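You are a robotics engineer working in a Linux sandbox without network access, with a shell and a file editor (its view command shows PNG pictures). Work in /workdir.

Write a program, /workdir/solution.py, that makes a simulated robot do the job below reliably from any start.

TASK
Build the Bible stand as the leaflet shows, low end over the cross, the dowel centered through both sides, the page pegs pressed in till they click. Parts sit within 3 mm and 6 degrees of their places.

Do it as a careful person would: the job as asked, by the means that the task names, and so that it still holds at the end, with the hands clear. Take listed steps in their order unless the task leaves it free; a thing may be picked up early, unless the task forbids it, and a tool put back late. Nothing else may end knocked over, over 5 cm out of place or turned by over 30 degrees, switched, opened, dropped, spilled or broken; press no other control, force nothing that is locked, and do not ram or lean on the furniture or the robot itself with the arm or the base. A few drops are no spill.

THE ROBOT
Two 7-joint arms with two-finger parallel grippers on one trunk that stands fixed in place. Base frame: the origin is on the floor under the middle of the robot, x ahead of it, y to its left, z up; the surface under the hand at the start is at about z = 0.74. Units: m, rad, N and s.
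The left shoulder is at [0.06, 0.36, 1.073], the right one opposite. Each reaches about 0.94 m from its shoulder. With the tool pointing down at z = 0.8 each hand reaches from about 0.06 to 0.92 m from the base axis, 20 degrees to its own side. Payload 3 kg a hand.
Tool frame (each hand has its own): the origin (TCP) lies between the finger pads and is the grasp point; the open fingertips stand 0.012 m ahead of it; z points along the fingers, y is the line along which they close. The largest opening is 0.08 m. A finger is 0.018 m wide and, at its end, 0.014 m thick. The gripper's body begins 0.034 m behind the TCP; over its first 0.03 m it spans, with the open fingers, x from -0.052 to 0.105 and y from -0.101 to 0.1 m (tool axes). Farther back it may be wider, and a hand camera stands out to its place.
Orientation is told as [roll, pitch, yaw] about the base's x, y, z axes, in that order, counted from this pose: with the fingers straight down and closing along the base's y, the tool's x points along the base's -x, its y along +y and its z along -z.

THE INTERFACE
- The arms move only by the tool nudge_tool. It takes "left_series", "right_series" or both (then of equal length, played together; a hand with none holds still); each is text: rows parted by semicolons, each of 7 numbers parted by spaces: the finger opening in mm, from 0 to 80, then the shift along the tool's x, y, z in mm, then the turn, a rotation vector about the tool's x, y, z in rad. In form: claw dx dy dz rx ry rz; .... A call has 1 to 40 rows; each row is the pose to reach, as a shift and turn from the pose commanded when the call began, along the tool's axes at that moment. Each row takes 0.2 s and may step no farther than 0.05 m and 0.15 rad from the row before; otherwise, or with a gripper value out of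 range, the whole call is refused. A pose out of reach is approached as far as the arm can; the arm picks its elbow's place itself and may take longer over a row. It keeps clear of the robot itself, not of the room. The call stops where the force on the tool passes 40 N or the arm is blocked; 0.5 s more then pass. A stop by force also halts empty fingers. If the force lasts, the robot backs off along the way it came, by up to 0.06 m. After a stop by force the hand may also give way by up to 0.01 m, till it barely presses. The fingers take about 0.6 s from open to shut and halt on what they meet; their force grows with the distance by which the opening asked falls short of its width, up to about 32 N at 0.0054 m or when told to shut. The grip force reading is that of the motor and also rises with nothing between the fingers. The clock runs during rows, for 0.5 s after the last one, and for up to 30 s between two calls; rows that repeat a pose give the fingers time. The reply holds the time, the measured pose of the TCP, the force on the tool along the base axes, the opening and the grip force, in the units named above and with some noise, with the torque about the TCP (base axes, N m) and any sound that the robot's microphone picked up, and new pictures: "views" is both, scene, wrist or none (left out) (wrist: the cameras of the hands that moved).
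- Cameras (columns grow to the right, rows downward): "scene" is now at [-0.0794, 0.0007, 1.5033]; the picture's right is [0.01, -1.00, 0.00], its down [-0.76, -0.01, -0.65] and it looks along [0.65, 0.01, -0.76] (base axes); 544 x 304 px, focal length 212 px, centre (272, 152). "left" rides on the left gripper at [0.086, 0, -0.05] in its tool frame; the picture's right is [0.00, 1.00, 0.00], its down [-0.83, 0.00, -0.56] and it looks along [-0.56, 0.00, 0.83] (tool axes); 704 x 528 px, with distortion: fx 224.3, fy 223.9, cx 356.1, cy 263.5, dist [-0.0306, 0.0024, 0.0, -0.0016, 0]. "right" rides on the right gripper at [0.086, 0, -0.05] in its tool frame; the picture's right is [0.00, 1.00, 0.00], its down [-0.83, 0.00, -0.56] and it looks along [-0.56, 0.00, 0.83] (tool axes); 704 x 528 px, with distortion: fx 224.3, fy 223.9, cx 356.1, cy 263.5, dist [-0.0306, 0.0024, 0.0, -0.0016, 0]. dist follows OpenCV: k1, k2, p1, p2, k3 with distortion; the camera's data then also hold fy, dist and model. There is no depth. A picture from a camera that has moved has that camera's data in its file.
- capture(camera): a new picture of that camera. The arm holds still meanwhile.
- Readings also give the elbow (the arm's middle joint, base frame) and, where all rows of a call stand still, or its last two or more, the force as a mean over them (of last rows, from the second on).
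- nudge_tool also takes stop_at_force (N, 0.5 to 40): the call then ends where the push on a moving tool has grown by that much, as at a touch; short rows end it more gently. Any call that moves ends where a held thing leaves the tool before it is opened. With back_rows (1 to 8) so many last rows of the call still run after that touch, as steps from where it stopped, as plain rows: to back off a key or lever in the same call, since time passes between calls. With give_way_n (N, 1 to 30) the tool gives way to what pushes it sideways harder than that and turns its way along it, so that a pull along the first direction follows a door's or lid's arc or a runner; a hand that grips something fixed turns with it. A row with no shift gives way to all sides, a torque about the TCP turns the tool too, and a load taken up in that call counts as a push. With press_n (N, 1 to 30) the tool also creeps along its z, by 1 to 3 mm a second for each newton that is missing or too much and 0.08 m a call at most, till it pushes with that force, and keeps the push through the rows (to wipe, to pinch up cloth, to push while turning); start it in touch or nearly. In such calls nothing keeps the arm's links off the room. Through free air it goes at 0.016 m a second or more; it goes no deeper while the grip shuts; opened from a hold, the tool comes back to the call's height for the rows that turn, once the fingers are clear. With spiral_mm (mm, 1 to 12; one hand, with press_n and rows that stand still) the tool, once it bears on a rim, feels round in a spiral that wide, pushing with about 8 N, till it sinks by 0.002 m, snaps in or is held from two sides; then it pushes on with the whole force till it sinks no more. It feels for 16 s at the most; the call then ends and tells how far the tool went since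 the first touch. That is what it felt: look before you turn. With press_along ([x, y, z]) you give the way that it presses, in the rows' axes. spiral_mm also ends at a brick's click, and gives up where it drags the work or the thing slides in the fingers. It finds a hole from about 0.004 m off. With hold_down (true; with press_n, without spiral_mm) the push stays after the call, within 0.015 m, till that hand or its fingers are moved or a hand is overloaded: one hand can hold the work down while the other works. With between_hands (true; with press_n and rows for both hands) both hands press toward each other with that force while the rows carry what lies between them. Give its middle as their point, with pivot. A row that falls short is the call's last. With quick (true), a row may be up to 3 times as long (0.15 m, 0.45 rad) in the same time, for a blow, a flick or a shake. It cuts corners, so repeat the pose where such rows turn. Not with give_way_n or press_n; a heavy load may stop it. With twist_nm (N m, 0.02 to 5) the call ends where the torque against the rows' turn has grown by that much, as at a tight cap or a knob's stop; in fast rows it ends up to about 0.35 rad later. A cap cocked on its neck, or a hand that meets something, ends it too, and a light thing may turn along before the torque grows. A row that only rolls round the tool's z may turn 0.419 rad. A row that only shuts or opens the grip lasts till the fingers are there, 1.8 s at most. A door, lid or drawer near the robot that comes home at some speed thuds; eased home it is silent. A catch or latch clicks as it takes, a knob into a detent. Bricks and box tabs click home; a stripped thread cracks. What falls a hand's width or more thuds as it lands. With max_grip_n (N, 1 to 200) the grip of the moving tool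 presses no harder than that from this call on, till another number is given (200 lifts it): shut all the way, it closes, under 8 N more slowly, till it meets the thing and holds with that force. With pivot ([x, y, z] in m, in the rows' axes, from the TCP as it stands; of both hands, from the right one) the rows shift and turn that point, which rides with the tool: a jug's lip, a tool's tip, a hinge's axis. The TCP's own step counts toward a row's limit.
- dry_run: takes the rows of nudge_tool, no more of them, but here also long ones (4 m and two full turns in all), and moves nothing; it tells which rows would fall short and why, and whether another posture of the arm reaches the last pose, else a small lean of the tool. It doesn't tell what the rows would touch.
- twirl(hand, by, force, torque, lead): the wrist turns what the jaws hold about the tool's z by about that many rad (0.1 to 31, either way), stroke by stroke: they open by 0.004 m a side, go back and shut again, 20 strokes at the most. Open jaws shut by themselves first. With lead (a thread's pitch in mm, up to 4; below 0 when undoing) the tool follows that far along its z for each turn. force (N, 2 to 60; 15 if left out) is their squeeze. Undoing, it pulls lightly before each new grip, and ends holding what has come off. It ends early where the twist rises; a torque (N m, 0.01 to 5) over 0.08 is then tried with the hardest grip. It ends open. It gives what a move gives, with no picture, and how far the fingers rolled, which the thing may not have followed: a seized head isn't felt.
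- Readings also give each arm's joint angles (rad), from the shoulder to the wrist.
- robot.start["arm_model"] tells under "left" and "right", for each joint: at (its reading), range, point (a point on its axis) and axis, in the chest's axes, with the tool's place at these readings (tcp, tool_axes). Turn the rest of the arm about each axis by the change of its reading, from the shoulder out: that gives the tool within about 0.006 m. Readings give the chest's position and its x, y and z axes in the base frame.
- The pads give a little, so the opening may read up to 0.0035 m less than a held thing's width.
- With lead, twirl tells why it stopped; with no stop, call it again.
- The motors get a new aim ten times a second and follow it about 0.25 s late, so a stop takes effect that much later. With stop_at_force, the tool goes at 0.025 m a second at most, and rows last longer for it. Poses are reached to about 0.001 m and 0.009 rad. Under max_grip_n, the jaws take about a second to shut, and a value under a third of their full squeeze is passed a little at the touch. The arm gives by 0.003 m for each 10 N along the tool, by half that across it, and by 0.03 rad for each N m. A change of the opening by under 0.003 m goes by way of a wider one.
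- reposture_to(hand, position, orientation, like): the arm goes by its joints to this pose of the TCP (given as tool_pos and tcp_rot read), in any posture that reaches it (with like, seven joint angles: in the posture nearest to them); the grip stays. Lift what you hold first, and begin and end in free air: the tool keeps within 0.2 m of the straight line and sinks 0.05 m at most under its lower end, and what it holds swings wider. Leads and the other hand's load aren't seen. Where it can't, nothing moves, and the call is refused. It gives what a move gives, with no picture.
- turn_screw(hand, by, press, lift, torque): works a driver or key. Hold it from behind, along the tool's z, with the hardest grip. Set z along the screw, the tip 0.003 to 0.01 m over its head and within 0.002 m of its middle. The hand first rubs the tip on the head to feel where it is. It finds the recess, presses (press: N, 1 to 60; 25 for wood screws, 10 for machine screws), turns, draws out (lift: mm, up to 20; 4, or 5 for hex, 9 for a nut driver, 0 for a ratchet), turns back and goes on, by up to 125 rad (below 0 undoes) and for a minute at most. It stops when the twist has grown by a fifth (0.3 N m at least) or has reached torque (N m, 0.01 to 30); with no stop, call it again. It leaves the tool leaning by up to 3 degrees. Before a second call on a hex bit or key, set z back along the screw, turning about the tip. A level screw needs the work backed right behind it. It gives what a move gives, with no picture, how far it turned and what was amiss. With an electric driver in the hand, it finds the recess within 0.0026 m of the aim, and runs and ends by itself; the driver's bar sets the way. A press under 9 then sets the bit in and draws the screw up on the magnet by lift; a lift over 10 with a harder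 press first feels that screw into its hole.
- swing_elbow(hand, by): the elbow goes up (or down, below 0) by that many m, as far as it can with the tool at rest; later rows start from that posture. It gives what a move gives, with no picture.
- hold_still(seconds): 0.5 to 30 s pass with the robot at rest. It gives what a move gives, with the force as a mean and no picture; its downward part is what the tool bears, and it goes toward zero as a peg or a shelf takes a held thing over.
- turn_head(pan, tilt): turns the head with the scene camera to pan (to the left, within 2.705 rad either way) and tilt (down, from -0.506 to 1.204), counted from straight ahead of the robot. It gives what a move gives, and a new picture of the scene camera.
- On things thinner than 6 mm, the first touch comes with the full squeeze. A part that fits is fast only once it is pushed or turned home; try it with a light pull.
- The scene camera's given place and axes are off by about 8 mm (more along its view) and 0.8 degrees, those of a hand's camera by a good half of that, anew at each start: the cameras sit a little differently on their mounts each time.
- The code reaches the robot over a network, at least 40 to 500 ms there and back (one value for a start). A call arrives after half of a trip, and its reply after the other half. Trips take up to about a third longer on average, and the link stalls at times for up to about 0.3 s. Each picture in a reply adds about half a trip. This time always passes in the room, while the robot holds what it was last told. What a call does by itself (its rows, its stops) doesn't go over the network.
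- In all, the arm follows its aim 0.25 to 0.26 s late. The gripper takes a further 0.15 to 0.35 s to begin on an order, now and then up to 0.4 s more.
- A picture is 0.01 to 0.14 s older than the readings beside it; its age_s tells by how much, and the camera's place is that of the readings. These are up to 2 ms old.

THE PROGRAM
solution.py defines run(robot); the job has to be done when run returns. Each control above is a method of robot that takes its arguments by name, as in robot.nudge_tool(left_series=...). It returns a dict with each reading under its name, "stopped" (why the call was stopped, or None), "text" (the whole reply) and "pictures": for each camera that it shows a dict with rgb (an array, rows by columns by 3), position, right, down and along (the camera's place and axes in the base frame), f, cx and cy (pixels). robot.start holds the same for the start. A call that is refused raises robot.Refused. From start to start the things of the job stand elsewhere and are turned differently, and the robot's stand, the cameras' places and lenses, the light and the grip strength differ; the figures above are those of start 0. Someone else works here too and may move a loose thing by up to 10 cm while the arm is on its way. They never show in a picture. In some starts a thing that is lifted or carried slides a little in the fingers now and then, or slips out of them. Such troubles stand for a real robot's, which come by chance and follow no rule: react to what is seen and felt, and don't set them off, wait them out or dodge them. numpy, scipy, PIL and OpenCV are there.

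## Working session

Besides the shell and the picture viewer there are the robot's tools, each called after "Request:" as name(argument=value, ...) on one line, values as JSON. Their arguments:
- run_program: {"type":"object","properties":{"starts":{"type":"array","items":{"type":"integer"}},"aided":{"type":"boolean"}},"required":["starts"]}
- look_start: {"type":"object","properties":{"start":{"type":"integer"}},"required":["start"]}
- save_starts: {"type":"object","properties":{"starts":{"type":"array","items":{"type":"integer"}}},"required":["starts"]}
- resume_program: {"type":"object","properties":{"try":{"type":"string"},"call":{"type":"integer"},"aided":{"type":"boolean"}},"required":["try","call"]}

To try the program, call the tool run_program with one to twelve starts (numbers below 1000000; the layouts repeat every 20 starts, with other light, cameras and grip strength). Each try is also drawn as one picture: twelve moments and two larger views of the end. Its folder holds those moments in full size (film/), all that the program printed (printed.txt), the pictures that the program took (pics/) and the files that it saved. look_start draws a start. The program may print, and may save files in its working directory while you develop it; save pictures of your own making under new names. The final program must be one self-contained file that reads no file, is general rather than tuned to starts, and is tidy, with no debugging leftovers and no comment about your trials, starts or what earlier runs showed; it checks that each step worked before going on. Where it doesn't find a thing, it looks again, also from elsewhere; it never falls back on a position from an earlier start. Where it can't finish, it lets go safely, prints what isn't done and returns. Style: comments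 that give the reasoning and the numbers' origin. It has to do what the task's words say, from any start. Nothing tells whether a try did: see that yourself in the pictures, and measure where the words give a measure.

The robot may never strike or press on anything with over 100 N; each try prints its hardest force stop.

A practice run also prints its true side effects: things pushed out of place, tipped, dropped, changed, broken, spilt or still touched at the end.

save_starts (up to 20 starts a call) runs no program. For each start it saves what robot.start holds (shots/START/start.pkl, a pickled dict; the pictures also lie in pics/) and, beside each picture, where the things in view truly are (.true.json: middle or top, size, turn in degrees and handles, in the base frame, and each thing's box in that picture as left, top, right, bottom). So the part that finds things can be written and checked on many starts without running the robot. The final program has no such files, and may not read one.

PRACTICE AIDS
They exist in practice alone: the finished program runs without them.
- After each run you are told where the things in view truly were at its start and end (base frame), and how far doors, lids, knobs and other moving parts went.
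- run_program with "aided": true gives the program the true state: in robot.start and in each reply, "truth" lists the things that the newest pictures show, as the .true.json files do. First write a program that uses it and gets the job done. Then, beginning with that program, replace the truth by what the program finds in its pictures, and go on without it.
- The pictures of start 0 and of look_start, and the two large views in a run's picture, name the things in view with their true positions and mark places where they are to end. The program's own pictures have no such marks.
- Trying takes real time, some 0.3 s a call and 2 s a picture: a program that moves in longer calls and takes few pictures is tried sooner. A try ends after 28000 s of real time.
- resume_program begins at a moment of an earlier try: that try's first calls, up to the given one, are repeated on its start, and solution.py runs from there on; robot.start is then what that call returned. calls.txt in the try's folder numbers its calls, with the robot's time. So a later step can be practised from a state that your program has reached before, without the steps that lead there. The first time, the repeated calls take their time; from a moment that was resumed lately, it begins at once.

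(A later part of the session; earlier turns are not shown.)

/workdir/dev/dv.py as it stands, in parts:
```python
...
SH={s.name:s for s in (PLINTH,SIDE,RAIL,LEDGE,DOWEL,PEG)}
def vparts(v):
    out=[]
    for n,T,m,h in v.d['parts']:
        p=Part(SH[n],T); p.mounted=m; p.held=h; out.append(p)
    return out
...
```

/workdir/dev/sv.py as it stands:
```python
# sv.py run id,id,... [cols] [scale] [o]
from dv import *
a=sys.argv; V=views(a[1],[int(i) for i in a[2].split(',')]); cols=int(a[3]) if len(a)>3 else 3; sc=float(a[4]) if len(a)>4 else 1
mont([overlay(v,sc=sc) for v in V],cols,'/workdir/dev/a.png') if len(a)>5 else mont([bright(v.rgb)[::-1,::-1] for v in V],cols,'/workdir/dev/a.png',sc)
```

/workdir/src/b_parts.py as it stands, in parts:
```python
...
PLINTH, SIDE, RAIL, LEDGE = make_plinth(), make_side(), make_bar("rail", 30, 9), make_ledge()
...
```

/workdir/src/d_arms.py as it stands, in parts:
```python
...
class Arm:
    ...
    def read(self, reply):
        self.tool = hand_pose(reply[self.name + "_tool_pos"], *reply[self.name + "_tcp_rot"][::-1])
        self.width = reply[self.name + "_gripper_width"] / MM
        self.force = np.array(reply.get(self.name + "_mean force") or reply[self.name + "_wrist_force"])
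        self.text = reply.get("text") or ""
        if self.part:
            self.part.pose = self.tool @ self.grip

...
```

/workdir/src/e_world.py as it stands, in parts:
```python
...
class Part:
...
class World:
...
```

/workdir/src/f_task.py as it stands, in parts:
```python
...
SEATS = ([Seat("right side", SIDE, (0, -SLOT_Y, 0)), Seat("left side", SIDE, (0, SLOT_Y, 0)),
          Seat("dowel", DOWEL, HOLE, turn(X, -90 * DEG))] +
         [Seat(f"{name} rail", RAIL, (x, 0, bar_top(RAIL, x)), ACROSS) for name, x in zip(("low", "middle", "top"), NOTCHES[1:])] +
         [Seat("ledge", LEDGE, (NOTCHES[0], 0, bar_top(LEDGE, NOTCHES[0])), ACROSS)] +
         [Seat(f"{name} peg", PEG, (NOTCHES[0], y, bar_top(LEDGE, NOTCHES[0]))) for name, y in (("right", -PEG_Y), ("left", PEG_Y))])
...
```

Request:
run_program(starts=[0], aided=true)

```text
start 0: the program ran to its end; ended at 431 s after 261 calls; force stops 0; side effects: none; picture: runs/010_start0/film.png
truly, at the start (base frame, m): stand plinth middle [0.636, -0.007, 0.751], turned -89.0 degrees; sloped stand side middle [0.553, -0.158, 0.815], turned -76.0 degrees; sloped stand side middle [0.562, -0.195, 0.815], turned -76.0 degrees; notched rail middle [0.602, 0.19, 0.76], turned -1.0 degrees; notched rail middle [0.603, 0.224, 0.76], turned -1.0 degrees; notched rail middle [0.603, 0.258, 0.76], turned -1.0 degrees; book ledge middle [0.604, 0.292, 0.772], turned -1.0 degrees; long dowel middle [0.497, 0.074, 0.757], turned -89.0 degrees; page peg middle [0.437, 0.0, 0.757], turned -53.0 degrees; page peg middle [0.442, 0.129, 0.757], turned 55.0 degrees; side holder middle [0.558, -0.177, 0.748], turned 14.0 degrees; orange highlighter barrel middle [0.565, -0.383, 0.783], turned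 -78.0 degrees; green highlighter barrel middle [0.507, -0.383, 0.783], turned -99.0 degrees; rail holder middle [0.603, 0.241, 0.746], turned -1.0 degrees; purple highlighter barrel middle [0.623, -0.383, 0.783], turned -84.0 degrees; blue highlighter barrel middle [0.681, -0.383, 0.783], turned -87.0 degrees
truly, at the end (base frame, m): stand plinth middle [0.636, -0.007, 0.751], turned -89.0 degrees; sloped stand side middle [0.636, -0.073, 0.818], turned -89.0 degrees; sloped stand side middle [0.635, 0.058, 0.818], turned -89.0 degrees; notched rail middle [0.617, -0.008, 0.815], turned -89.0 degrees; notched rail middle [0.603, 0.224, 0.76], turned -1.0 degrees; notched rail middle [0.603, 0.258, 0.76], turned -1.0 degrees; book ledge middle [0.604, 0.292, 0.772], turned -1.0 degrees; long dowel middle [0.671, -0.006, 0.795], turned -89.0 degrees; page peg middle [0.437, 0.0, 0.757], turned -53.0 degrees; page peg middle [0.442, 0.129, 0.757], turned 55.0 degrees; dowel rest middle [0.498, 0.017, 0.748], turned -89.0 degrees; side holder middle [0.558, -0.176, 0.748], turned 14.0 degrees; bible stand leaflet middle [0.84, 0.063, 0.873], turned -88.0 degrees; rail holder middle [0.603, 0.241, 0.746], turned -1.0 degrees; green highlighter barrel middle [0.507, -0.383, 0.783], turned -99.0 degrees; orange highlighter barrel middle [0.565, -0.383, 0.783], turned -78.0 degrees
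truly, parts that move: light switch rocker turns from -7 (shut) to 7 (open) degrees: 7 at the start, 7 to 7 on the way, 7 at the end
.85]
    slide #250 asked [ -0.  -0. -14.] went [  0.5   0.3 -13.4] stop False F [ 0.27 -0.19 -0.24] w 8.2
  locate #252 plinth+3 v[92, 93] sup 0.57/0.57 n 1453 x [ 0.3  -0.12 -0.  ] [ 0.   -0.   -0.18] at [635.67  -7.54 761.2 ] [-0.   -0.    0.61]
  locate #252 rail+0 v[92, 93] sup 0.79/0.80 n 247 x [0.41 0.21 0.01] [-0.17  0.06  0.13] at [618.15  -6.85 852.88] [  0.31  -0.14 -89.49]
  NOTE #252 look in seat frame [-0.94  0.3  23.88] [ 0.31 -0.14  0.21] F [ 0.27 -0.19 -0.24]
    settle #254 calls=2 miss [-0.25 -0.18  0.09] [ 3.57 -1.48 -3.66]
      #255 t=425.0 stopped in row 27 (left hand): touch
    slide #255 asked [ -0.    -0.   -27.96] went [  0.3  -0.1 -23.2] stop True F [0.  0.9 0.4] w 8.2
  locate #257 plinth+3 v[94, 95] sup 0.49/0.49 n 1313 x [ 0.5  -0.13 -0.  ] [ 0.   -0.   -0.21] at [636.17  -7.67 761.2 ] [-0.  -0.   0.4]
  locate #257 rail+0 v[94, 95] sup 0.78/0.78 n 197 x [-0.43  0.08  0.1 ] [-0.07 -0.19  0.  ] at [618.07  -8.48 829.65] [ -0.02   0.02 -89.32]
  NOTE #257 look in seat frame [ 0.64 -0.12  0.65] [-0.02  0.02  0.74] F [0.  0.9 0.4]
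    fingers #258 19 w 19.2 F [-0.01  0.04  0.14]
  locate #261 plinth+3 v[96, 97] FAILED ['0.40', '0.40']
TROUBLE the plinth is not where it was
Traceback (most recent call last):
  File "solution.py", line 1162, in run
    try: job.mount(seat); break
         ~~~~~~~~~^^^^^^
  File "solution.py", line 1066, in mount
    {SIDE: self.mount_side, DOWEL: self.mount_dowel, RAIL: self.mount_bar, LEDGE: self.mount_bar, PEG: self.mount_peg}[seat.shape](seat)
    ~~~~~~~~~~~~~~~~~~~~~~~~~~~~~~~~~~~~~~~~~~~~~~~~~~~~~~~~~~~~~~~~~~~~~~~~~~~~~~~~~~~~~~~~~~~~~~~~~~~~~~~~~~~~~~~~~~~~~~~~~~~~~~^^^^^^
  File "solution.py", line 945, in mount_bar
    self.check(arm, bar, seat, spots)
    ~~~~~~~~~~^^^^^^^^^^^^^^^^^^^^^^^
  File "solution.py", line 915, in check
    views = self.watch(arm, spots)
  File "solution.py", line 821, in watch
    self.world.see_stand(views)
    ~~~~~~~~~~~~~~~~~~~~^^^^^^^
  File "solution.py", line 718, in see_stand
    self.locate(self.stand(), views, self.plinth.pose, spread(1, 1, rz=0.4), spread(5, 5, rz=2))
    ~~~~~~~~~~~^^^^^^^^^^^^^^^^^^^^^^^^^^^^^^^^^^^^^^^^^^^^^^^^^^^^^^^^^^^^^^^^^^^^^^^^^^^^^^^^^
  File "solution.py", line 1116, in _locate
    try: fit=_loc(self,group,views,*a,**k)
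             ~~~~^^^^^^^^^^^^^^^^^^^^^^^^^
  File "solution.py", line 706, in locate
    raise Trouble(f"the {group[0].shape.name} is not where it was")
<run_path>.Trouble: the plinth is not where it was
```

```bash
cd /workdir && cut -c1-190 runs/010_start0/printed.txt | sed 's/  */ /g' | head -230
```

```text
calibrate [ 3.45 -4.38 -6.33 -0.53 -1.59 7.37] 1.2s
calibrate [ 0.74 -1.3 -7.82 -10.15 0.56 -2.35] 1.2s
 locate #32 plinth+0 vmany sup 0.75 n 6344 x [-0.69 0.12 0. ] [ 0. -0. -0.11] at [635.31 -6.88 761.2 ] [ 0. -0. 0.89]
 locate #32 side+0 vmany sup 0.66 n 3890 x [-0.13 -0.07 0. ] [ 0. -0. -0.41] at [ 552.87 -158.07 758.1 ] [ 0. -0. 13.59]
 locate #32 side+0 vmany sup 0.67 n 2859 x [-0.07 0.05 0. ] [ 0. -0. -0.41] at [ 561.93 -194.95 758.1 ] [ 0. -0. 13.59]
 locate #32 rail+0 vmany sup 0.65 n 2233 x [-0.37 0.1 0. ] [ 0. -0. -0.34] at [601.63 190.1 774.8 ] [ 0. -0. -1.34]
 locate #32 rail+0 vmany sup 0.71 n 1742 x [-0.56 0.11 0. ] [ 0. -0. -0.26] at [602.44 224.11 774.8 ] [ 0. -0. -1.26]
 locate #32 rail+0 vmany sup 0.69 n 1589 x [0.16 0.02 0. ] [ 0. -0. -0.3] at [603.16 258.02 774.8 ] [ 0. -0. -1.3]
 locate #32 ledge+0 vmany sup 0.62 n 2042 x [ 0.03 -0.05 0. ] [-0. 0. -0.41] at [604.03 291.95 798.8 ] [-0. 0. -1.41]
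 locate #32 dowel+0 vmany sup 0.65 n 1772 x [ 0.23 0.74 -0. ] [-0. -0. -0.18] at [497.23 74.74 756.5 ] [-90. -0. 0.82]
 locate #32 peg+0 vmany sup 0.76 n 611 x [-0.8 0.73 -0. ] [-0. -0. -0.] at [436.2 0.73 750. ] [-0. -0. -0.]
 locate #32 peg+0 vmany sup 0.76 n 573 x [ 0.09 0.41 -0. ] [ 0. -0. -0.] at [442.09 129.41 750. ] [ 0. -0. -0.]
== right side (call 32, t=59)
 choose 0.0s right [ 560.65 -156.19 824.1 ] ypr [ 13.59 -31. 0. ] open 15 room 2.0
 locate #34 side+0 v[15] sup 0.74/0.74 n 241 x [-0.33 -0.2 0.05] [-0.01 -0.04 0.03] at [ 552.54 -158.28 758.15] [-0.02 -0.03 13.62]
 locate #36 side+0 v[15, 16] sup 0.70/0.70 n 458 x [-0.04 0.06 -0.01] [-0. -0.04 0.04] at [ 552.5 -158.21 758.14] [-0.03 -0.07 13.66]
 settle #37 calls=1 miss [ 0.08 -0.43 0.29] [ 4.24 -1.66 -0.25]
 slide #38 asked [ 19.98 5.29 -34.55] went [ 19.1 6.4 -36.1] stop False F [-0.26 -0.28 0.24] w 15.1
 settle #41 calls=3 miss [0.52 0.01 0.05] [ 4.24 -1.66 -0.25]
 fingers #42 0 w 8.8 F [-0.17 -0.06 0.01]
 locate #48 plinth+0 v[17, 18] sup 0.75/0.75 n 886 x [-0.32 -0.33 -0. ] [-0. 0. -0.14] at [634.99 -7.22 761.2 ] [ 0. -0. 0.75]
 locate #48 side+0 v[17, 18] sup 0.74/0.74 n 403 x [-0.48 -0.07 0.17] [-0.14 0.19 -0.13] at [636.05 -70.99 806.21] [0.3 0.4 1.14]
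 locate #51 plinth+0 v[19, 20] sup 0.80/0.79 n 863 x [ 0.02 -0.02 -0. ] [ 0. -0. 0.08] at [635.01 -7.24 761.2 ] [ 0. -0. 0.83]
 locate #51 side+0 v[19, 20] sup 0.68/0.68 n 422 x [ 0.07 0.18 -0.57] [-0.08 -0.35 -0.07] at [636.63 -72.41 780.28] [-0.02 -0.23 0.69]
 NOTE #51 look in seat frame [ 0.68 -0.18 19.08] [-0.02 -0.23 -0.14] F [ 0.01 0.1 -0.58]
 settle #54 calls=3 miss [-0.36 -0.08 -0.82] [ 1.49 -4.03 1.94]
 #55 t=103.7 stopped in row 17 (right hand): touch
 slide #55 asked [ -0. -0. -18.68] went [ 0.1 0.3 -13.7] stop True F [-0.9 0.6 0.3] w 8.8
 locate #57 plinth+0 v[21, 22] sup 0.73/0.73 n 850 x [ 0.03 0.34 -0. ] [-0. 0. 0.09] at [635.03 -6.9 761.2 ] [0. 0. 0.92]
 locate #57 side+0 v[21, 22] sup 0.67/0.67 n 386 x [ 0.26 -0.11 0.16] [-0.08 0.43 0.05] at [635. -72.11 761.97] [-0.01 0.2 0.63]
 NOTE #57 look in seat frame [-1.07 -0.2 0.77] [-0.01 0.2 -0.29] F [-0.9 0.6 0.3]
 fingers #58 24 w 23.8 F [-0.02 0.06 -0.03]
 locate #61 plinth+0 v[23, 24] sup 0.76/0.76 n 899 x [ 0.1 -0.14 0. ] [ 0. -0. -0.07] at [635.13 -7.03 761.2 ] [0. 0. 0.85]
 locate #61 side+0 v[23, 24] sup 0.69 n 568 x [ 0.36 -0.1 -0.42] [0.06 0.02 0.02] at [635.36 -72.21 761.55] [0.05 0.22 0.65]
 NOTE #61 free in seat frame [-0.74 -0.17 0.35] [ 0.05 0.22 -0.2 ] F 
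== left side (call 61, t=109)
 choose 0.0s right [ 569.71 -193.07 824.1 ] ypr [ 13.59 -31. 0. ] open 18 room 57.3
 locate #64 side+0 v[25] sup 0.74/0.74 n 238 x [-0.61 0.14 0.03] [ 0.01 -0.05 0.22] at [ 561.33 -194.81 758.13] [-0. -0.05 13.82]
 locate #66 side+0 v[25, 26] sup 0.68/0.68 n 450 x [-0.06 0.08 0.1 ] [-0.01 -0.03 -0.03] at [ 561.27 -194.72 758.23] [-0.02 -0.08 13.78]
 settle #67 calls=1 miss [-0.29 -0.37 0.2 ] [ 1.55 -2.55 -0.21]
 slide #68 asked [ 20.34 5.28 -34.46] went [ 20.3 5.2 -33.8] stop False F [ 0.16 0.13 -0.32] w 17.9
 settle #68 calls=0 miss [-0.04 -0.08 0.66] [ 1.55 -2.55 -0.21]
 fingers #69 0 w 8.8 F [-0.04 0.09 0.07]
 locate #75 plinth+1 v[27, 28] sup 0.64/0.64 n 1049 x [-0.15 -0.4 0. ] [-0. -0. -0.25] at [634.99 -7.44 761.2 ] [ 0. -0. 0.6]
 locate #75 side+0 v[27, 28] sup 0.77/0.77 n 408 x [-0.06 0.01 0.63] [-0.13 0.19 -0.09] at [632.83 56.93 807.11] [0.31 0.51 0.98]
 locate #78 plinth+1 v[29, 30] sup 0.67/0.67 n 785 x [ 0.19 0.01 -0. ] [-0. -0. 0.02] at [635.18 -7.42 761.2 ] [ 0. -0. 0.62]
 locate #78 side+0 v[29, 30] sup 0.74/0.74 n 398 x [-0.22 -0.09 0.23] [-0.15 -0.02 0.05] at [634.01 58.36 778.86] [-0.02 0.03 1.06]
 NOTE #78 look in seat frame [-0.46 0.79 17.66] [-0.02 0.03 0.44] F [ 0. 0.13 -0.9 ]
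 settle #82 calls=4 miss [-0.18 -0.16 -0.54] [1.05 0.53 0.95]
 #83 t=154.3 stopped in row 18 (right hand): touch
 slide #83 asked [ -0. -0. -18.96] went [ -0.1 0.3 -15. ] stop True F [ 0.5 0.1 -0.1] w 8.8
 locate #85 plinth+1 v[31, 32] sup 0.68/0.68 n 696 x [-0.31 -0.19 -0. ] [-0. -0. 0.11] at [634.88 -7.62 761.2 ] [ 0. -0. 0.73]
 locate #85 side+0 v[31, 32] sup 0.68/0.68 n 330 x [-0.14 0.42 -1.12] [ 0.21 -0.38 -0.16] at [634.19 57.72 762.14] [-0.39 -0.35 0.51]
 NOTE #85 look in seat frame [0.15 0.35 0.94] [-0.39 -0.35 -0.22] F [ 0.5 0.1 -0.1]
 fingers #86 24 w 24.0 F [ 0.01 -0.06 -0.1 ]
 locate #89 plinth+1 v[33, 34] sup 0.65/0.65 n 1071 x [ 0.25 -0.36 0. ] [-0. -0. 0.11] at [635.13 -7.98 761.2 ] [ 0. -0. 0.84]
 locate #89 side+0 v[33, 34] sup 0.77 n 468 x [ 0.17 -0.04 -0.64] [0.43 0.1 0.01] at [634.36 57.68 761.51] [ 0.04 -0.25 0.52]
 NOTE #89 free in seat frame [0.19 0.66 0.31] [ 0.04 -0.25 -0.32] F 
== dowel (call 89, t=160)
 choose 0.0s right [498.35 -3.25 760.5 ] ypr [90.82 0. -0. ] open 22 room 9.0
 locate #92 dowel+0 v[35] sup 0.69/0.69 n 136 x [ 0.31 -0.41 -0.01] [0.02 0. 0.14] at [497.54 74.32 756.49] [-89.98 0. 0.96]
 locate #94 dowel+0 v[35, 36] sup 0.69/0.69 n 271 x [-0.11 0.5 -0.02] [0.01 0. 0.04] at [497.43 74.82 756.47] [-89.97 0. 1. ]
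 settle #94 calls=0 miss [-0.5 -0.02 0.27] [ 3. -1.51 0.3 ]
 slide #95 asked [ 0.5 0.03 -30.27] went [ -1.9 0.6 -28.3] stop False F [-0.03 -0.23 0.11] w 21.6
 settle #98 calls=3 miss [ 0.3 0.37 -0.53] [ 3. -1.51 0.3 ]
 fingers #99 0 w 8.9 F [ 0.03 -0.13 0.03]
 locate #105 plinth+2 v[37, 38] sup 0.75/0.76 n 967 x [-0.23 0.7 -0. ] [-0. -0. -0.13] at [634.89 -7.28 761.2 ] [ 0. -0. 0.71]
 locate #105 dowel+0 v[37, 38] sup 0.81/0.82 n 154 x [-1.23 0.16 0.12] [-0.01 0.33 -0.02] at [ 674.37 -181.16 793.2 ] [-90.41 0.32 0.8 ]
 slide #106 asked [-1.78 10.7 0.93] went [-1.7 10.9 1.2] stop False F [-0.31 0. -0.1 ] w 8.9
 locate #108 plinth+2 v[39, 40] sup 0.76/0.75 n 926 x [ 0.07 -0.01 0. ] [-0. -0. -0.03] at [634.96 -7.28 761.2 ] [ 0. -0. 0.68]
 locate #108 dowel+0 v[39, 40] sup 0.86/0.85 n 149 x [-0.41 0.26 0.25] [-0.01 -0.14 -0.04] at [ 672.35 -169.84 794.29] [-90.28 0.33 0.87]
 NOTE #108 before in seat frame [ -0.57 0.41 -162.89] [-0.28 -0.28 0.33] F [-0.31 0. -0.1 ]
 settle #113 calls=5 miss [-0.01 -0.06 0.24] [ 3.29 -1.47 3.46]
 slide #114 asked [-0.09 9.06 0. ] went [-0.7 8.8 -0.4] stop False F [0.11 0.28 0.11] w 8.9
 locate #116 plinth+2 v[41, 42] sup 0.76/0.76 n 929 x [ 0.02 -0.03 0. ] [-0. -0. 0.02] at [634.98 -7.32 761.2 ] [ 0. -0. 0.7]
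 locate #116 dowel+0 v[41, 42] sup 0.84/0.84 n 140 x [ 0.02 -0.3 0.01] [ 0.01 -0.13 0.07] at [ 672.28 -159.72 794.61] [-89.73 -0.2 0.37]
 NOTE #116 after in seat frame [ -0.64 0.09 -152.73] [ 0.27 0.2 -0.2 ] F [0.11 0.28 0.11]
 slide #117 asked [ 0.51 42.75 0.47] went [ 0.9 42.9 0.9] stop False F [-0.22 0.09 -0.16] w 8.9
 locate #119 plinth+2 v[43, 44] sup 0.74/0.74 n 953 x [-0.16 0.08 0. ] [-0. -0. 0.04] at [634.82 -7.24 761.2 ] [-0. -0. 0.74]
 locate #119 dowel+0 v[43, 44] sup 0.78/0.77 n 147 x [ 0.41 -0.42 -0.32] [0.02 0.49 0.02] at [ 673.7 -117.26 795.25] [-90.21 -0.22 0.25]
 NOTE #119 on in seat frame [ 1.09 -0.55 -110.41] [-0.21 0.37 -0.22] F [-0.22 0.09 -0.16]
 slide #120 asked [-1.06 45.38 -0.83] went [-0.8 44.9 -1.1] stop False F [ 0.2 0.18 -0.17] w 8.9
 locate #122 plinth+2 v[45, 46] sup 0.73/0.73 n 962 x [ 0.07 -0.02 0. ] [-0. 0. -0.03] at [634.89 -7.26 761.2 ] [-0. -0. 0.71]
 locate #122 dowel+0 v[45, 46] sup 0.86/0.86 n 132 x [1.03 0.55 0.19] [-0.02 -0.55 -0.08] at [672.14 -73.35 794.71] [-89.58 -0.2 0.44]
 NOTE #122 on in seat frame [ -0.2 -0.01 -66.47] [ 0.42 0.19 -0.2 ] F [ 0.2 0.18 -0.17]
 fingers #123 22 w 22.5 F [0.03 0.03 0.21]
 locate #125 plinth+2 v[47, 48] sup 0.73/0.73 n 945 x [-0.11 0.05 0. ] [-0. 0. -0.01] at [634.78 -7.21 761.2 ] [-0. -0. 0.7]
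 locate #125 dowel+0 v[47, 48] sup 0.76 n 164 x [1.19 0. 0.6 ] [-0.83 0.18 -0. ] at [673.33 -72.74 794.71] [-90.41 -0.2 0.26]
 NOTE #125 free in seat frame [ 0.88 -0.01 -65.94] [-0.41 0.41 -0.2 ] F 
 settle #127 calls=1 miss [-0.56 0.24 0.01] [-4.87 3.72 2.28]
 slide #128 asked [ 0.56 -0.24 -0.01] went [-0.2 0.1 -0.9] stop False F [ 0.06 -0.16 0.03] w 22.5
 settle #130 calls=2 miss [0.54 0.24 0.01] [-4.86 1.77 2.73]
 fingers #131 0 w 8.7 F [-0.48 -0.12 0.26]
 locate #135 plinth+2 v[49, 50, 51] sup 0.70/0.70 n 2086 x [ 0.07 -0.3 0. ] [ 0. -0. 0.08] at [634.86 -7.51 761.2 ] [-0. -0. 0.78]
 locate #135 dowel+0 v[49, 50, 51] sup 0.84/0.84 n 183 x [ 1.15 -0.02 0.3 ] [ 0.02 -0.59 0.03] at [673.61 -73.6 794.86] [-89.84 -0.2 0.46]
 slide #136 asked [-0.76 33.12 0.07] went [-0.4 32.1 0.3] stop False F [-0.07 0.16 0.05] w 8.8
 locate #140 plinth+2 v[52, 53, 54] sup 0.72/0.72 n 2053 x [ 0.06 -0.11 0. ] [-0. -0. -0.02] at [634.91 -7.62 761.2 ] [-0. -0. 0.76]
 locate #140 dowel+0 v[52, 53, 54] sup 0.84/0.86 n 169 x [-0.27 0.29 -0.21] [-0.05 -0.51 -0.08] at [672.81 -41.32 796.11] [-89.35 -0.29 0.49]
 NOTE #140 before in seat frame [ 0.55 -1.41 -34.23] [ 0.65 0.4 -0.29] F [-0.07 0.16 0.05]
 settle #149 calls=9 miss [-0.59 -0.2 -0.1 ] [-0.2 2.64 -7.04]
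 #150 t=262.1 stopped in row 8 (right hand): touch
 slide #150 asked [-0.14 9.18 0. ] went [-0.4 5.1 -0.4] stop True F [-0.6 -0.8 0.7] w 8.9
 locate #154 plinth+2 v[55, 56, 57] sup 0.63/0.64 n 2135 x [0.18 0.38 0. ] [-0. -0. 0.02] at [635.09 -7.23 761.2 ] [-0. -0. 0.78]
 locate #154 dowel+0 v[55, 56, 57] sup 0.86/0.87 n 162 x [-0.26 -0.56 0.13] [ 0. -1.02 -0.05] at [671.76 -33.33 796.17] [-89.17 -0.19 1.59]
 NOTE #154 after in seat frame [ -0.42 -1.47 -26.9 ] [ 0.83 -0.79 -0.19] F [-0.6 -0.8 0.7]
 slide #155 asked [-0.63 -6.55 -0.26] went [ 0. -5.4 0. ] stop False F [ 0.23 -0.16 0.06] w 8.9
 locate #159 plinth+2 v[58, 59, 60] sup 0.70/0.70 n 2102 x [ 0.24 -0.37 0. ] [ 0. -0. 0.02] at [635.33 -7.6 761.2 ] [-0. -0. 0.79]
 locate #159 dowel+0 v[58, 59, 60] sup 0.88/0.88 n 170 x [-0.58 -0.03 0.62] [ 0.08 -0.13 0.17] at [672.23 -37.93 795.94] [-89.12 -0.19 1.31]
 NOTE #159 before in seat frame [ -0.14 -1.24 -31.09] [ 0.88 -0.55 -0.19] F [ 0.23 -0.16 0.06]
 settle #164 calls=5 miss [-0.19 -0.15 0.05] [ 2.16 1.5 -2.91]
 #165 t=282.0 stopped in row 4 (right hand): touch
 slide #165 asked [-0.12 9.14 0. ] went [-0.2 1.1 -0.4] stop True F [ 0.7 -0.5 1.4] w 8.9
 locate #169 plinth+2 v[61, 62, 63] sup 0.71/0.71 n 2067 x [ 0.01 -0.01 0. ] [ 0. -0. 0.02] at [635.34 -7.6 761.2 ] [-0. -0. 0.82]
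 locate #169 dowel+0 v[61, 62, 63] sup 0.90/0.90 n 170 x [-0.51 -0.05 0.2 ] [-0.01 0.05 -0.02] at [672.13 -36.83 794.64] [-90.04 -0.17 0.86]
 NOTE #169 after in seat frame [ -0.24 0.06 -30. ] [-0.04 0.03 -0.17] F [ 0.7 -0.5 1.4]
 slide #170 asked [ 0.35 -3.5 -0. ] went [ 0.4 -3.7 0. ] stop False F [-0.22 0.17 0. ] w 8.9
 locate #174 plinth+2 v[64, 65, 66] sup 0.72/0.72 n 2075 x [-0.04 0.1 0. ] [ 0. -0. -0.02] at [635.3 -7.5 761.2] [-0. -0. 0.8]
 locate #174 dowel+0 v[64, 65, 66] sup 0.88/0.89 n 165 x [ 0.99 0.05 -0.64] [-0.09 -0.29 -0.19] at [672.13 -41.69 795. ] [-89.91 -0.23 1.1 ]
 NOTE #174 before in seat frame [ -0.27 -0.3 -34.93] [ 0.09 -0.19 -0.23] F [-0.22 0.17 0. ]
 settle #178 calls=4 miss [ 0.18 -0.44 0.28] [ 3.52 0.75 -0.37]
 #179 t=300.4 stopped in row 2 (right hand): touch
 slide #179 asked [-0.15 9.44 0. ] went [ 0. 0.5 -0.2] stop True F [-0.2 -0.2 0.2] w 9.0
 locate #183 plinth+2 v[67, 68, 69] sup 0.73/0.73 n 2076 x [-0. 0.07 0. ] [ 0. -0. 0.02] at [635.3 -7.43 761.2 ] [-0. -0. 0.82]
 locate #183 dowel+0 v[67, 68, 69] sup 0.90/0.90 n 171 x [-0.84 0.28 0.61] [ 0.08 -0.18 0.2 ] at [672.38 -37.17 794.79] [-89.87 -0.13 0.68]
 NOTE #183 after in seat frame [ 0.03 -0.09 -30.47] [ 0.13 0.27 -0.13] F [-0.2 -0.2 0.2]
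 slide #184 asked [ 0.43 -3.02 0.1 ] went [ 0. -3.3 0. ] stop False F [-0.29 0.08 0.12] w 9.0
 locate #188 plinth+2 v[70, 71, 72] sup 0.74/0.74 n 2073 x [-0.15 -0.05 0. ] [-0. -0. 0.01] at [635.15 -7.49 761.2 ] [-0. -0. 0.82]
 locate #188 dowel+0 v[70, 71, 72] sup 0.87/0.88 n 166 x [ 1.07 -0.04 -0.63] [ 0.01 -0.1 0.02] at [672.46 -41.7 794.92] [-89.88 -0.2 0.65]
 NOTE #188 before in seat frame [ 0.16 -0.22 -34.94] [ 0.12 0.33 -0.2 ] F [-0.29 0.08 0.12]
 settle #194 calls=6 miss [ 0.44 -0.73 0.23] [ 4.6 -1.95 -0.39]
 #195 t=320.5 stopped in row 3 (right hand): touch
 slide #195 asked [-0.17 9.74 0. ] went [-0.2 0.3 -0.1] stop True F [-0.1 0.8 3. ] w 9.0
 locate #199 plinth+2 v[73, 74, 75] sup 0.74/0.73 n 2074 x [-0.01 -0.02 0. ] [-0. -0. -0.08] at [635.14 -7.5 761.2 ] [-0. -0. 0.75]
 locate #199 dowel+0 v[73, 74, 75] sup 0.88/0.89 n 172 x [-0.44 0. 1.28] [ 0.01 -0.69 0.02] at [672.65 -37.73 794.79] [-89.09 -0.13 0.85]
 NOTE #199 after in seat frame [ 0.42 -0.09 -30.88] [ 0.91 0.12 -0.13] F [-0.1 0.8 3. ]
 slide #200 asked [-0.2 -2.56 1.24] went [ 0.2 -1.7 0.3] stop False F [-0.02 -0.24 0.26] w 9.0
 locate #204 plinth+2 v[76, 77, 78] sup 0.73/0.73 n 2085 x [ 0.11 -0. 0. ] [-0. 0. 0.03] at [635.25 -7.5 761.2 ] [-0. -0. 0.77]
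 locate #204 dowel+0 v[76, 77, 78] sup 0.87/0.86 n 175 x [-1.09 -0.07 0.19] [-0.01 -0.98 -0.04] at [672.49 -38.32 796.36] [-88.42 -0.17 1.09]
 NOTE #204 before in seat frame [ 0.16 -1.66 -31.46] [ 1.58 -0.08 -0.17] F [-0.02 -0.24 0.26]
 settle #210 calls=6 miss [ 0.16 -0.67 0.12] [ 2.66 4.19 -3.49]
 slide #211 asked [-0.17 9.67 0. ] went [-0.1 9.2 -0.4] stop False F [ 0.26 -0.11 -0.38] w 9.0
 locate #215 plinth+2 v[79, 80, 81] sup 0.74/0.73 n 2135 x [0.03 0.05 0. ] [-0. 0. 0.04] at [635.28 -7.45 761.2 ] [-0. -0. 0.81]
 locate #215 dowel+0 v[79, 80, 81] sup 0.90/0.90 n 162 x [-0.1 0.22 -0.2 ] [-0.04 -0.29 -0.07] at [672.06 -29.8 795.4 ] [-90. -0.2 1.22]
 NOTE #215 after in seat frame [ -0.21 -0.7 -22.92] [ 0.01 -0.25 -0.2 ] F [ 0.26 -0.11 -0.38]
 fingers #216 22 w 21.7 F [-0.12 0.01 -0.08]
 fingers #218 0 w 0.0 F [ 0.12 -0.23 0.23]
 locate #221 plinth+2 v[82, 83] sup 0.71/0.71 n 1099 x [-0.05 0.15 0. ] [-0. -0. -0.01] at [635.23 -7.31 761.2 ] [-0. -0. 0.8]
 locate #221 dowel+0 v[82, 83] sup 0.87 n 100 x [-0.26 0.46 -2.04] [0.07 0.05 0. ] at [671.84 -31.84 794.93] [-89.92 -0.2 1.17]
 NOTE #221 push in seat frame [ -0.5 -0.23 -25.06] [ 0.08 -0.28 -0.2 ] F 
 settle #224 calls=3 miss [ 0.3 -0.81 -0.07] [ 0.11 -0.14 -0.89]
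 slide #225 asked [-0.73 28.87 0.07] went [-1.2 28.4 0.2] stop False F [-0.27 0.17 0.15] w 0.0
 locate #227 plinth+2 v[84, 85] sup 0.71/0.71 n 1108 x [-0.03 -0.02 0. ] [-0. -0. 0.02] at [635.19 -7.32 761.2 ] [-0. -0. 0.82]
 locate #227 dowel+0 v[84, 85] sup 0.95 n 90 x [-0.07 0.1 0.86] [-0.02 -0.01 -0. ] at [671.87 -5.92 794.6 ] [-90.02 0. 0.89]
 NOTE #227 push in seat frame [-0.1 0.1 0.9] [-0.02 -0.08 0. ] F 
== low rail (call 228, t=369)
 choose 0.0s left [593.63 190.29 773.8 ] ypr [-1.34 0. 0. ] open 19 room 5.5
 locate #231 rail+0 v[86] sup 0.94/0.94 n 120 x [-0.34 -0.59 0.07] [ 0.01 -0.03 0. ] at [601.28 189.51 774.87] [ 0.01 -0.03 -1.34]
 locate #233 rail+0 v[86, 87] sup 0.91/0.91 n 234 x [-0.1 -0.09 0.01] [ 0.02 -0.02 0. ] at [601.18 189.42 774.88] [ 0.03 -0.05 -1.34]
 settle #234 calls=1 miss [ 0.24 -0.3 -0.07] [-1.54 0.84 -2.32]
 slide #235 asked [ -0.22 0.31 -29.93] went [ 1.3 1.3 -29.6] stop False F [ 0.08 -0.23 0.09] w 18.6
 settle #236 calls=1 miss [ 0.42 -0.11 -0.87] [-1.54 0.84 -2.32]
 fingers #237 0 w 8.2 F [ 0.15 -0.3 0.06]
 locate #243 plinth+3 v[88, 89] sup 0.61/0.61 n 1680 x [-0.16 -0.03 0. ] [ 0. -0. 0.05] at [635.04 -7.36 761.2 ] [-0. -0. 0.87]
 locate #243 rail+0 v[88, 89] sup 0.76/0.76 n 281 x [-0.7 0.17 0.59] [-0.25 0.08 0.07] at [619.03 -8.88 892.96] [ 0.37 0.14 -89.45]
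 locate #246 plinth+3 v[90, 91] sup 0.60/0.60 n 1506 x [ 0.33 -0.07 0. ] [ 0. -0. -0.08] at [635.36 -7.43 761.2 ] [-0. -0. 0.79]
 locate #246 rail+0 v[90, 91] sup 0.79/0.79 n 281 x [ 0.01 0.11 -0.19] [-0.29 0.17 -0.09] at [617.13 -6.87 870.13] [ 0.14 0.32 -88.9 ]
 NOTE #246 look in seat frame [-0.99 -0.64 41.13] [0.14 0.32 0.3 ] F [-0.02 -0.2 -0.53]
 settle #249 calls=3 miss [-0.28 0.23 -0. ] [-2.47 -3.44 2.85]
 slide #250 asked [ -0. -0. -14.] went [ 0.5 0.3 -13.4] stop False F [ 0.27 -0.19 -0.24] w 8.2
 locate #252 plinth+3 v[92, 93] sup 0.57/0.57 n 1453 x [ 0.3 -0.12 -0. ] [ 0. -0. -0.18] at [635.67 -7.54 761.2 ] [-0. -0. 0.61]
 locate #252 rail+0 v[92, 93] sup 0.79/0.80 n 247 x [0.41 0.21 0.01] [-0.17 0.06 0.13] at [618.15 -6.85 852.88] [ 0.31 -0.14 -89.49]
 NOTE #252 look in seat frame [-0.94 0.3 23.88] [ 0.31 -0.14 0.21] F [ 0.27 -0.19 -0.24]
 settle #254 calls=2 miss [-0.25 -0.18 0.09] [ 3.57 -1.48 -3.66]
 #255 t=425.0 stopped in row 27 (left hand): touch
 slide #255 asked [ -0. -0. -27.96] went [ 0.3 -0.1 -23.2] stop True F [0. 0.9 0.4] w 8.2
 locate #257 plinth+3 v[94, 95] sup 0.49/0.49 n 1313 x [ 0.5 -0.13 -0. ] [ 0. -0. -0.21] at [636.17 -7.67 761.2 ] [-0. -0. 0.4]
 locate #257 rail+0 v[94, 95] sup 0.78/0.78 n 197 x [-0.43 0.08 0.1 ] [-0.07 -0.19 0. ] at [618.07 -8.48 829.65] [ -0.02 0.02 -89.32]
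 NOTE #257 look in seat frame [ 0.64 -0.12 0.65] [-0.02 0.02 0.74] F [0. 0.9 0.4]
 fingers #258 19 w 19.2 F [-0.01 0.04 0.14]
 locate #261 plinth+3 v[96, 97] FAILED ['0.40', '0.40']
TROUBLE the plinth is not where it was
Traceback (most recent call last):
 File "solution.py", line 1162, in run
 try: job.mount(seat); break
 ~~~~~~~~~^^^^^^
 File "solution.py", line 1066, in mount
 {SIDE: self.mount_side, DOWEL: self.mount_dowel, RAIL: self.mount_bar, LEDGE: self.mount_bar, PEG: self.mount_peg}[seat.shape](seat)
 ~~~~~~~~~~~~~~~~~~~~~~~~~~~~~~~~~~~~~~~~~~~~~~~~~~~~~~~~~~~~~~~~~~~~~~~~~~~~~~~~~~~~~~~~~~~~~~~~~~~~~~~~~~~~~~~~~~~~~~~~~~~~~~^^^^^^
 File "solution.py", line 945, in mount_bar
 self.check(arm, bar, seat, spots)
 ~~~~~~~~~~^^^^^^^^^^^^^^^^^^^^^^^
 File "solution.py", line 915, in check
 views = self.watch(arm, spots)
 File "solution.py", line 821, in watch
 self.world.see_stand(views)
 ~~~~~~~~~~~~~~~~~~~~^^^^^^^
 File "solution.py", line 718, in see_stand
 self.locate(self.stand(), views, self.plinth.pose, spread(1, 1, rz=0.4), spread(5, 5, rz=2))
 ~~~~~~~~~~~^^^^^^^^^^^^^^^^^^^^^^^^^^^^^^^^^^^^^^^^^^^^^^^^^^^^^^^^^^^^^^^^^^^^^^^^^^^^^^^^^
 File "solution.py", line 1116, in _locate
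 try: fit=_loc(self,group,views,*a,**k)
 ~~~~^^^^^^^^^^^^^^^^^^^^^^^^^
 File "solution.py", line 706, in locate
 raise Trouble(f"the {group[0].shape.name} is not where it was")
<run_path>.Trouble: the plinth is not where it was
```

```bash
cd /workdir/runs/010_start0 && ls -l --time-style=full-iso | awk '{print $7,$9}' | sort | awk 'NR%8==1'; head -5 calls.txt | cut -c1-200; tail -3 calls.txt | cut -c1-200; ls -l --time-style=full-iso pics | awk '{print $7,$9}' | sort | awk 'NR%40==2'; ls -ld --time-style=full-iso . ../../solution.py; du -sh .; df -h . | tail -1; ps aux --sort=-%cpu | head -5
```

```text
 
21:54:34.798428193 v_005.pkl
21:55:27.742268475 v_013.pkl
21:57:13.639863816 v_020.pkl
21:59:08.193459406 v_027.pkl
22:00:10.053808606 state_0089.pkl
22:02:01.717116541 v_042.pkl
22:03:21.842076704 v_050.pkl
22:05:03.181362129 v_058.pkl
22:06:18.893228783 v_066.pkl
22:08:02.386798565 v_074.pkl
22:09:32.874899861 v_082.pkl
22:11:09.419170090 v_089.pkl
22:12:31.947233254 pics
1 2.9 s nudge_tool
2 6.0 s nudge_tool
3 8.3 s nudge_tool
4 8.5 s capture
5 12.3 s nudge_tool
259 430.3 s nudge_tool
260 430.6 s capture
261 430.9 s capture
00:00:00.000000000 000_left.json
00:00:00.000000000 061_right.json
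00:00:00.000000000 130_right.json
00:00:00.000000000 186_left.json
00:00:00.000000000 238_right.json
drwxr-xr-x 4 agent agent  4096 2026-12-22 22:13:13.138784610 +0000 .
-rw-r--r-- 1 agent agent 56590 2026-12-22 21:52:38.770840044 +0000 ../../solution.py
94M	.
/dev/vda        252G  1.8G   80G   3% /
USER       PID %CPU %MEM    VSZ   RSS TTY      STAT START   TIME COMMAND
root      2635  0.3  0.0      0     0 ?        I    21:52   0:04 [kdamond.0]
root         1  0.2  0.3  65628 13216 ?        S<Ll 19:04   0:27 /process_api --firecracker-init --addr 0.0.0.0:2024 --max-ws-buffer-size 32768 --block-local-connections --log-vsock-port 5002 --control-vsock-port 5001 --listen-vsock-port 2024 --tcp-readiness-only --auth-required
root      2520  0.0  0.0      0     0 ?        I    21:29   0:00 [kworker/1:0-cgroup_pidlist_destroy]
```

```bash
cd /workdir && python3 - <<'E'
s=open('dev/dv.py').read()
s=s.replace("p=Part(SH[n],T); p.mounted=m; p.held=h; out.append(p)","p=Part(SH[n],T,{s.name:s for s in SEATS}.get(m)); p.held=h; out.append(p)")
s+='''
def vworld(v):
    w=World(); w.parts=vparts(v); w.plinth=([p for p in w.parts if p.shape is PLINTH]+[None])[0]; return w
'''
open('dev/dv.py','w').write(s)
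E
python3 dev/sv.py 10 96,97,58,59 2 1.3 o
```

```text
(no output)
```

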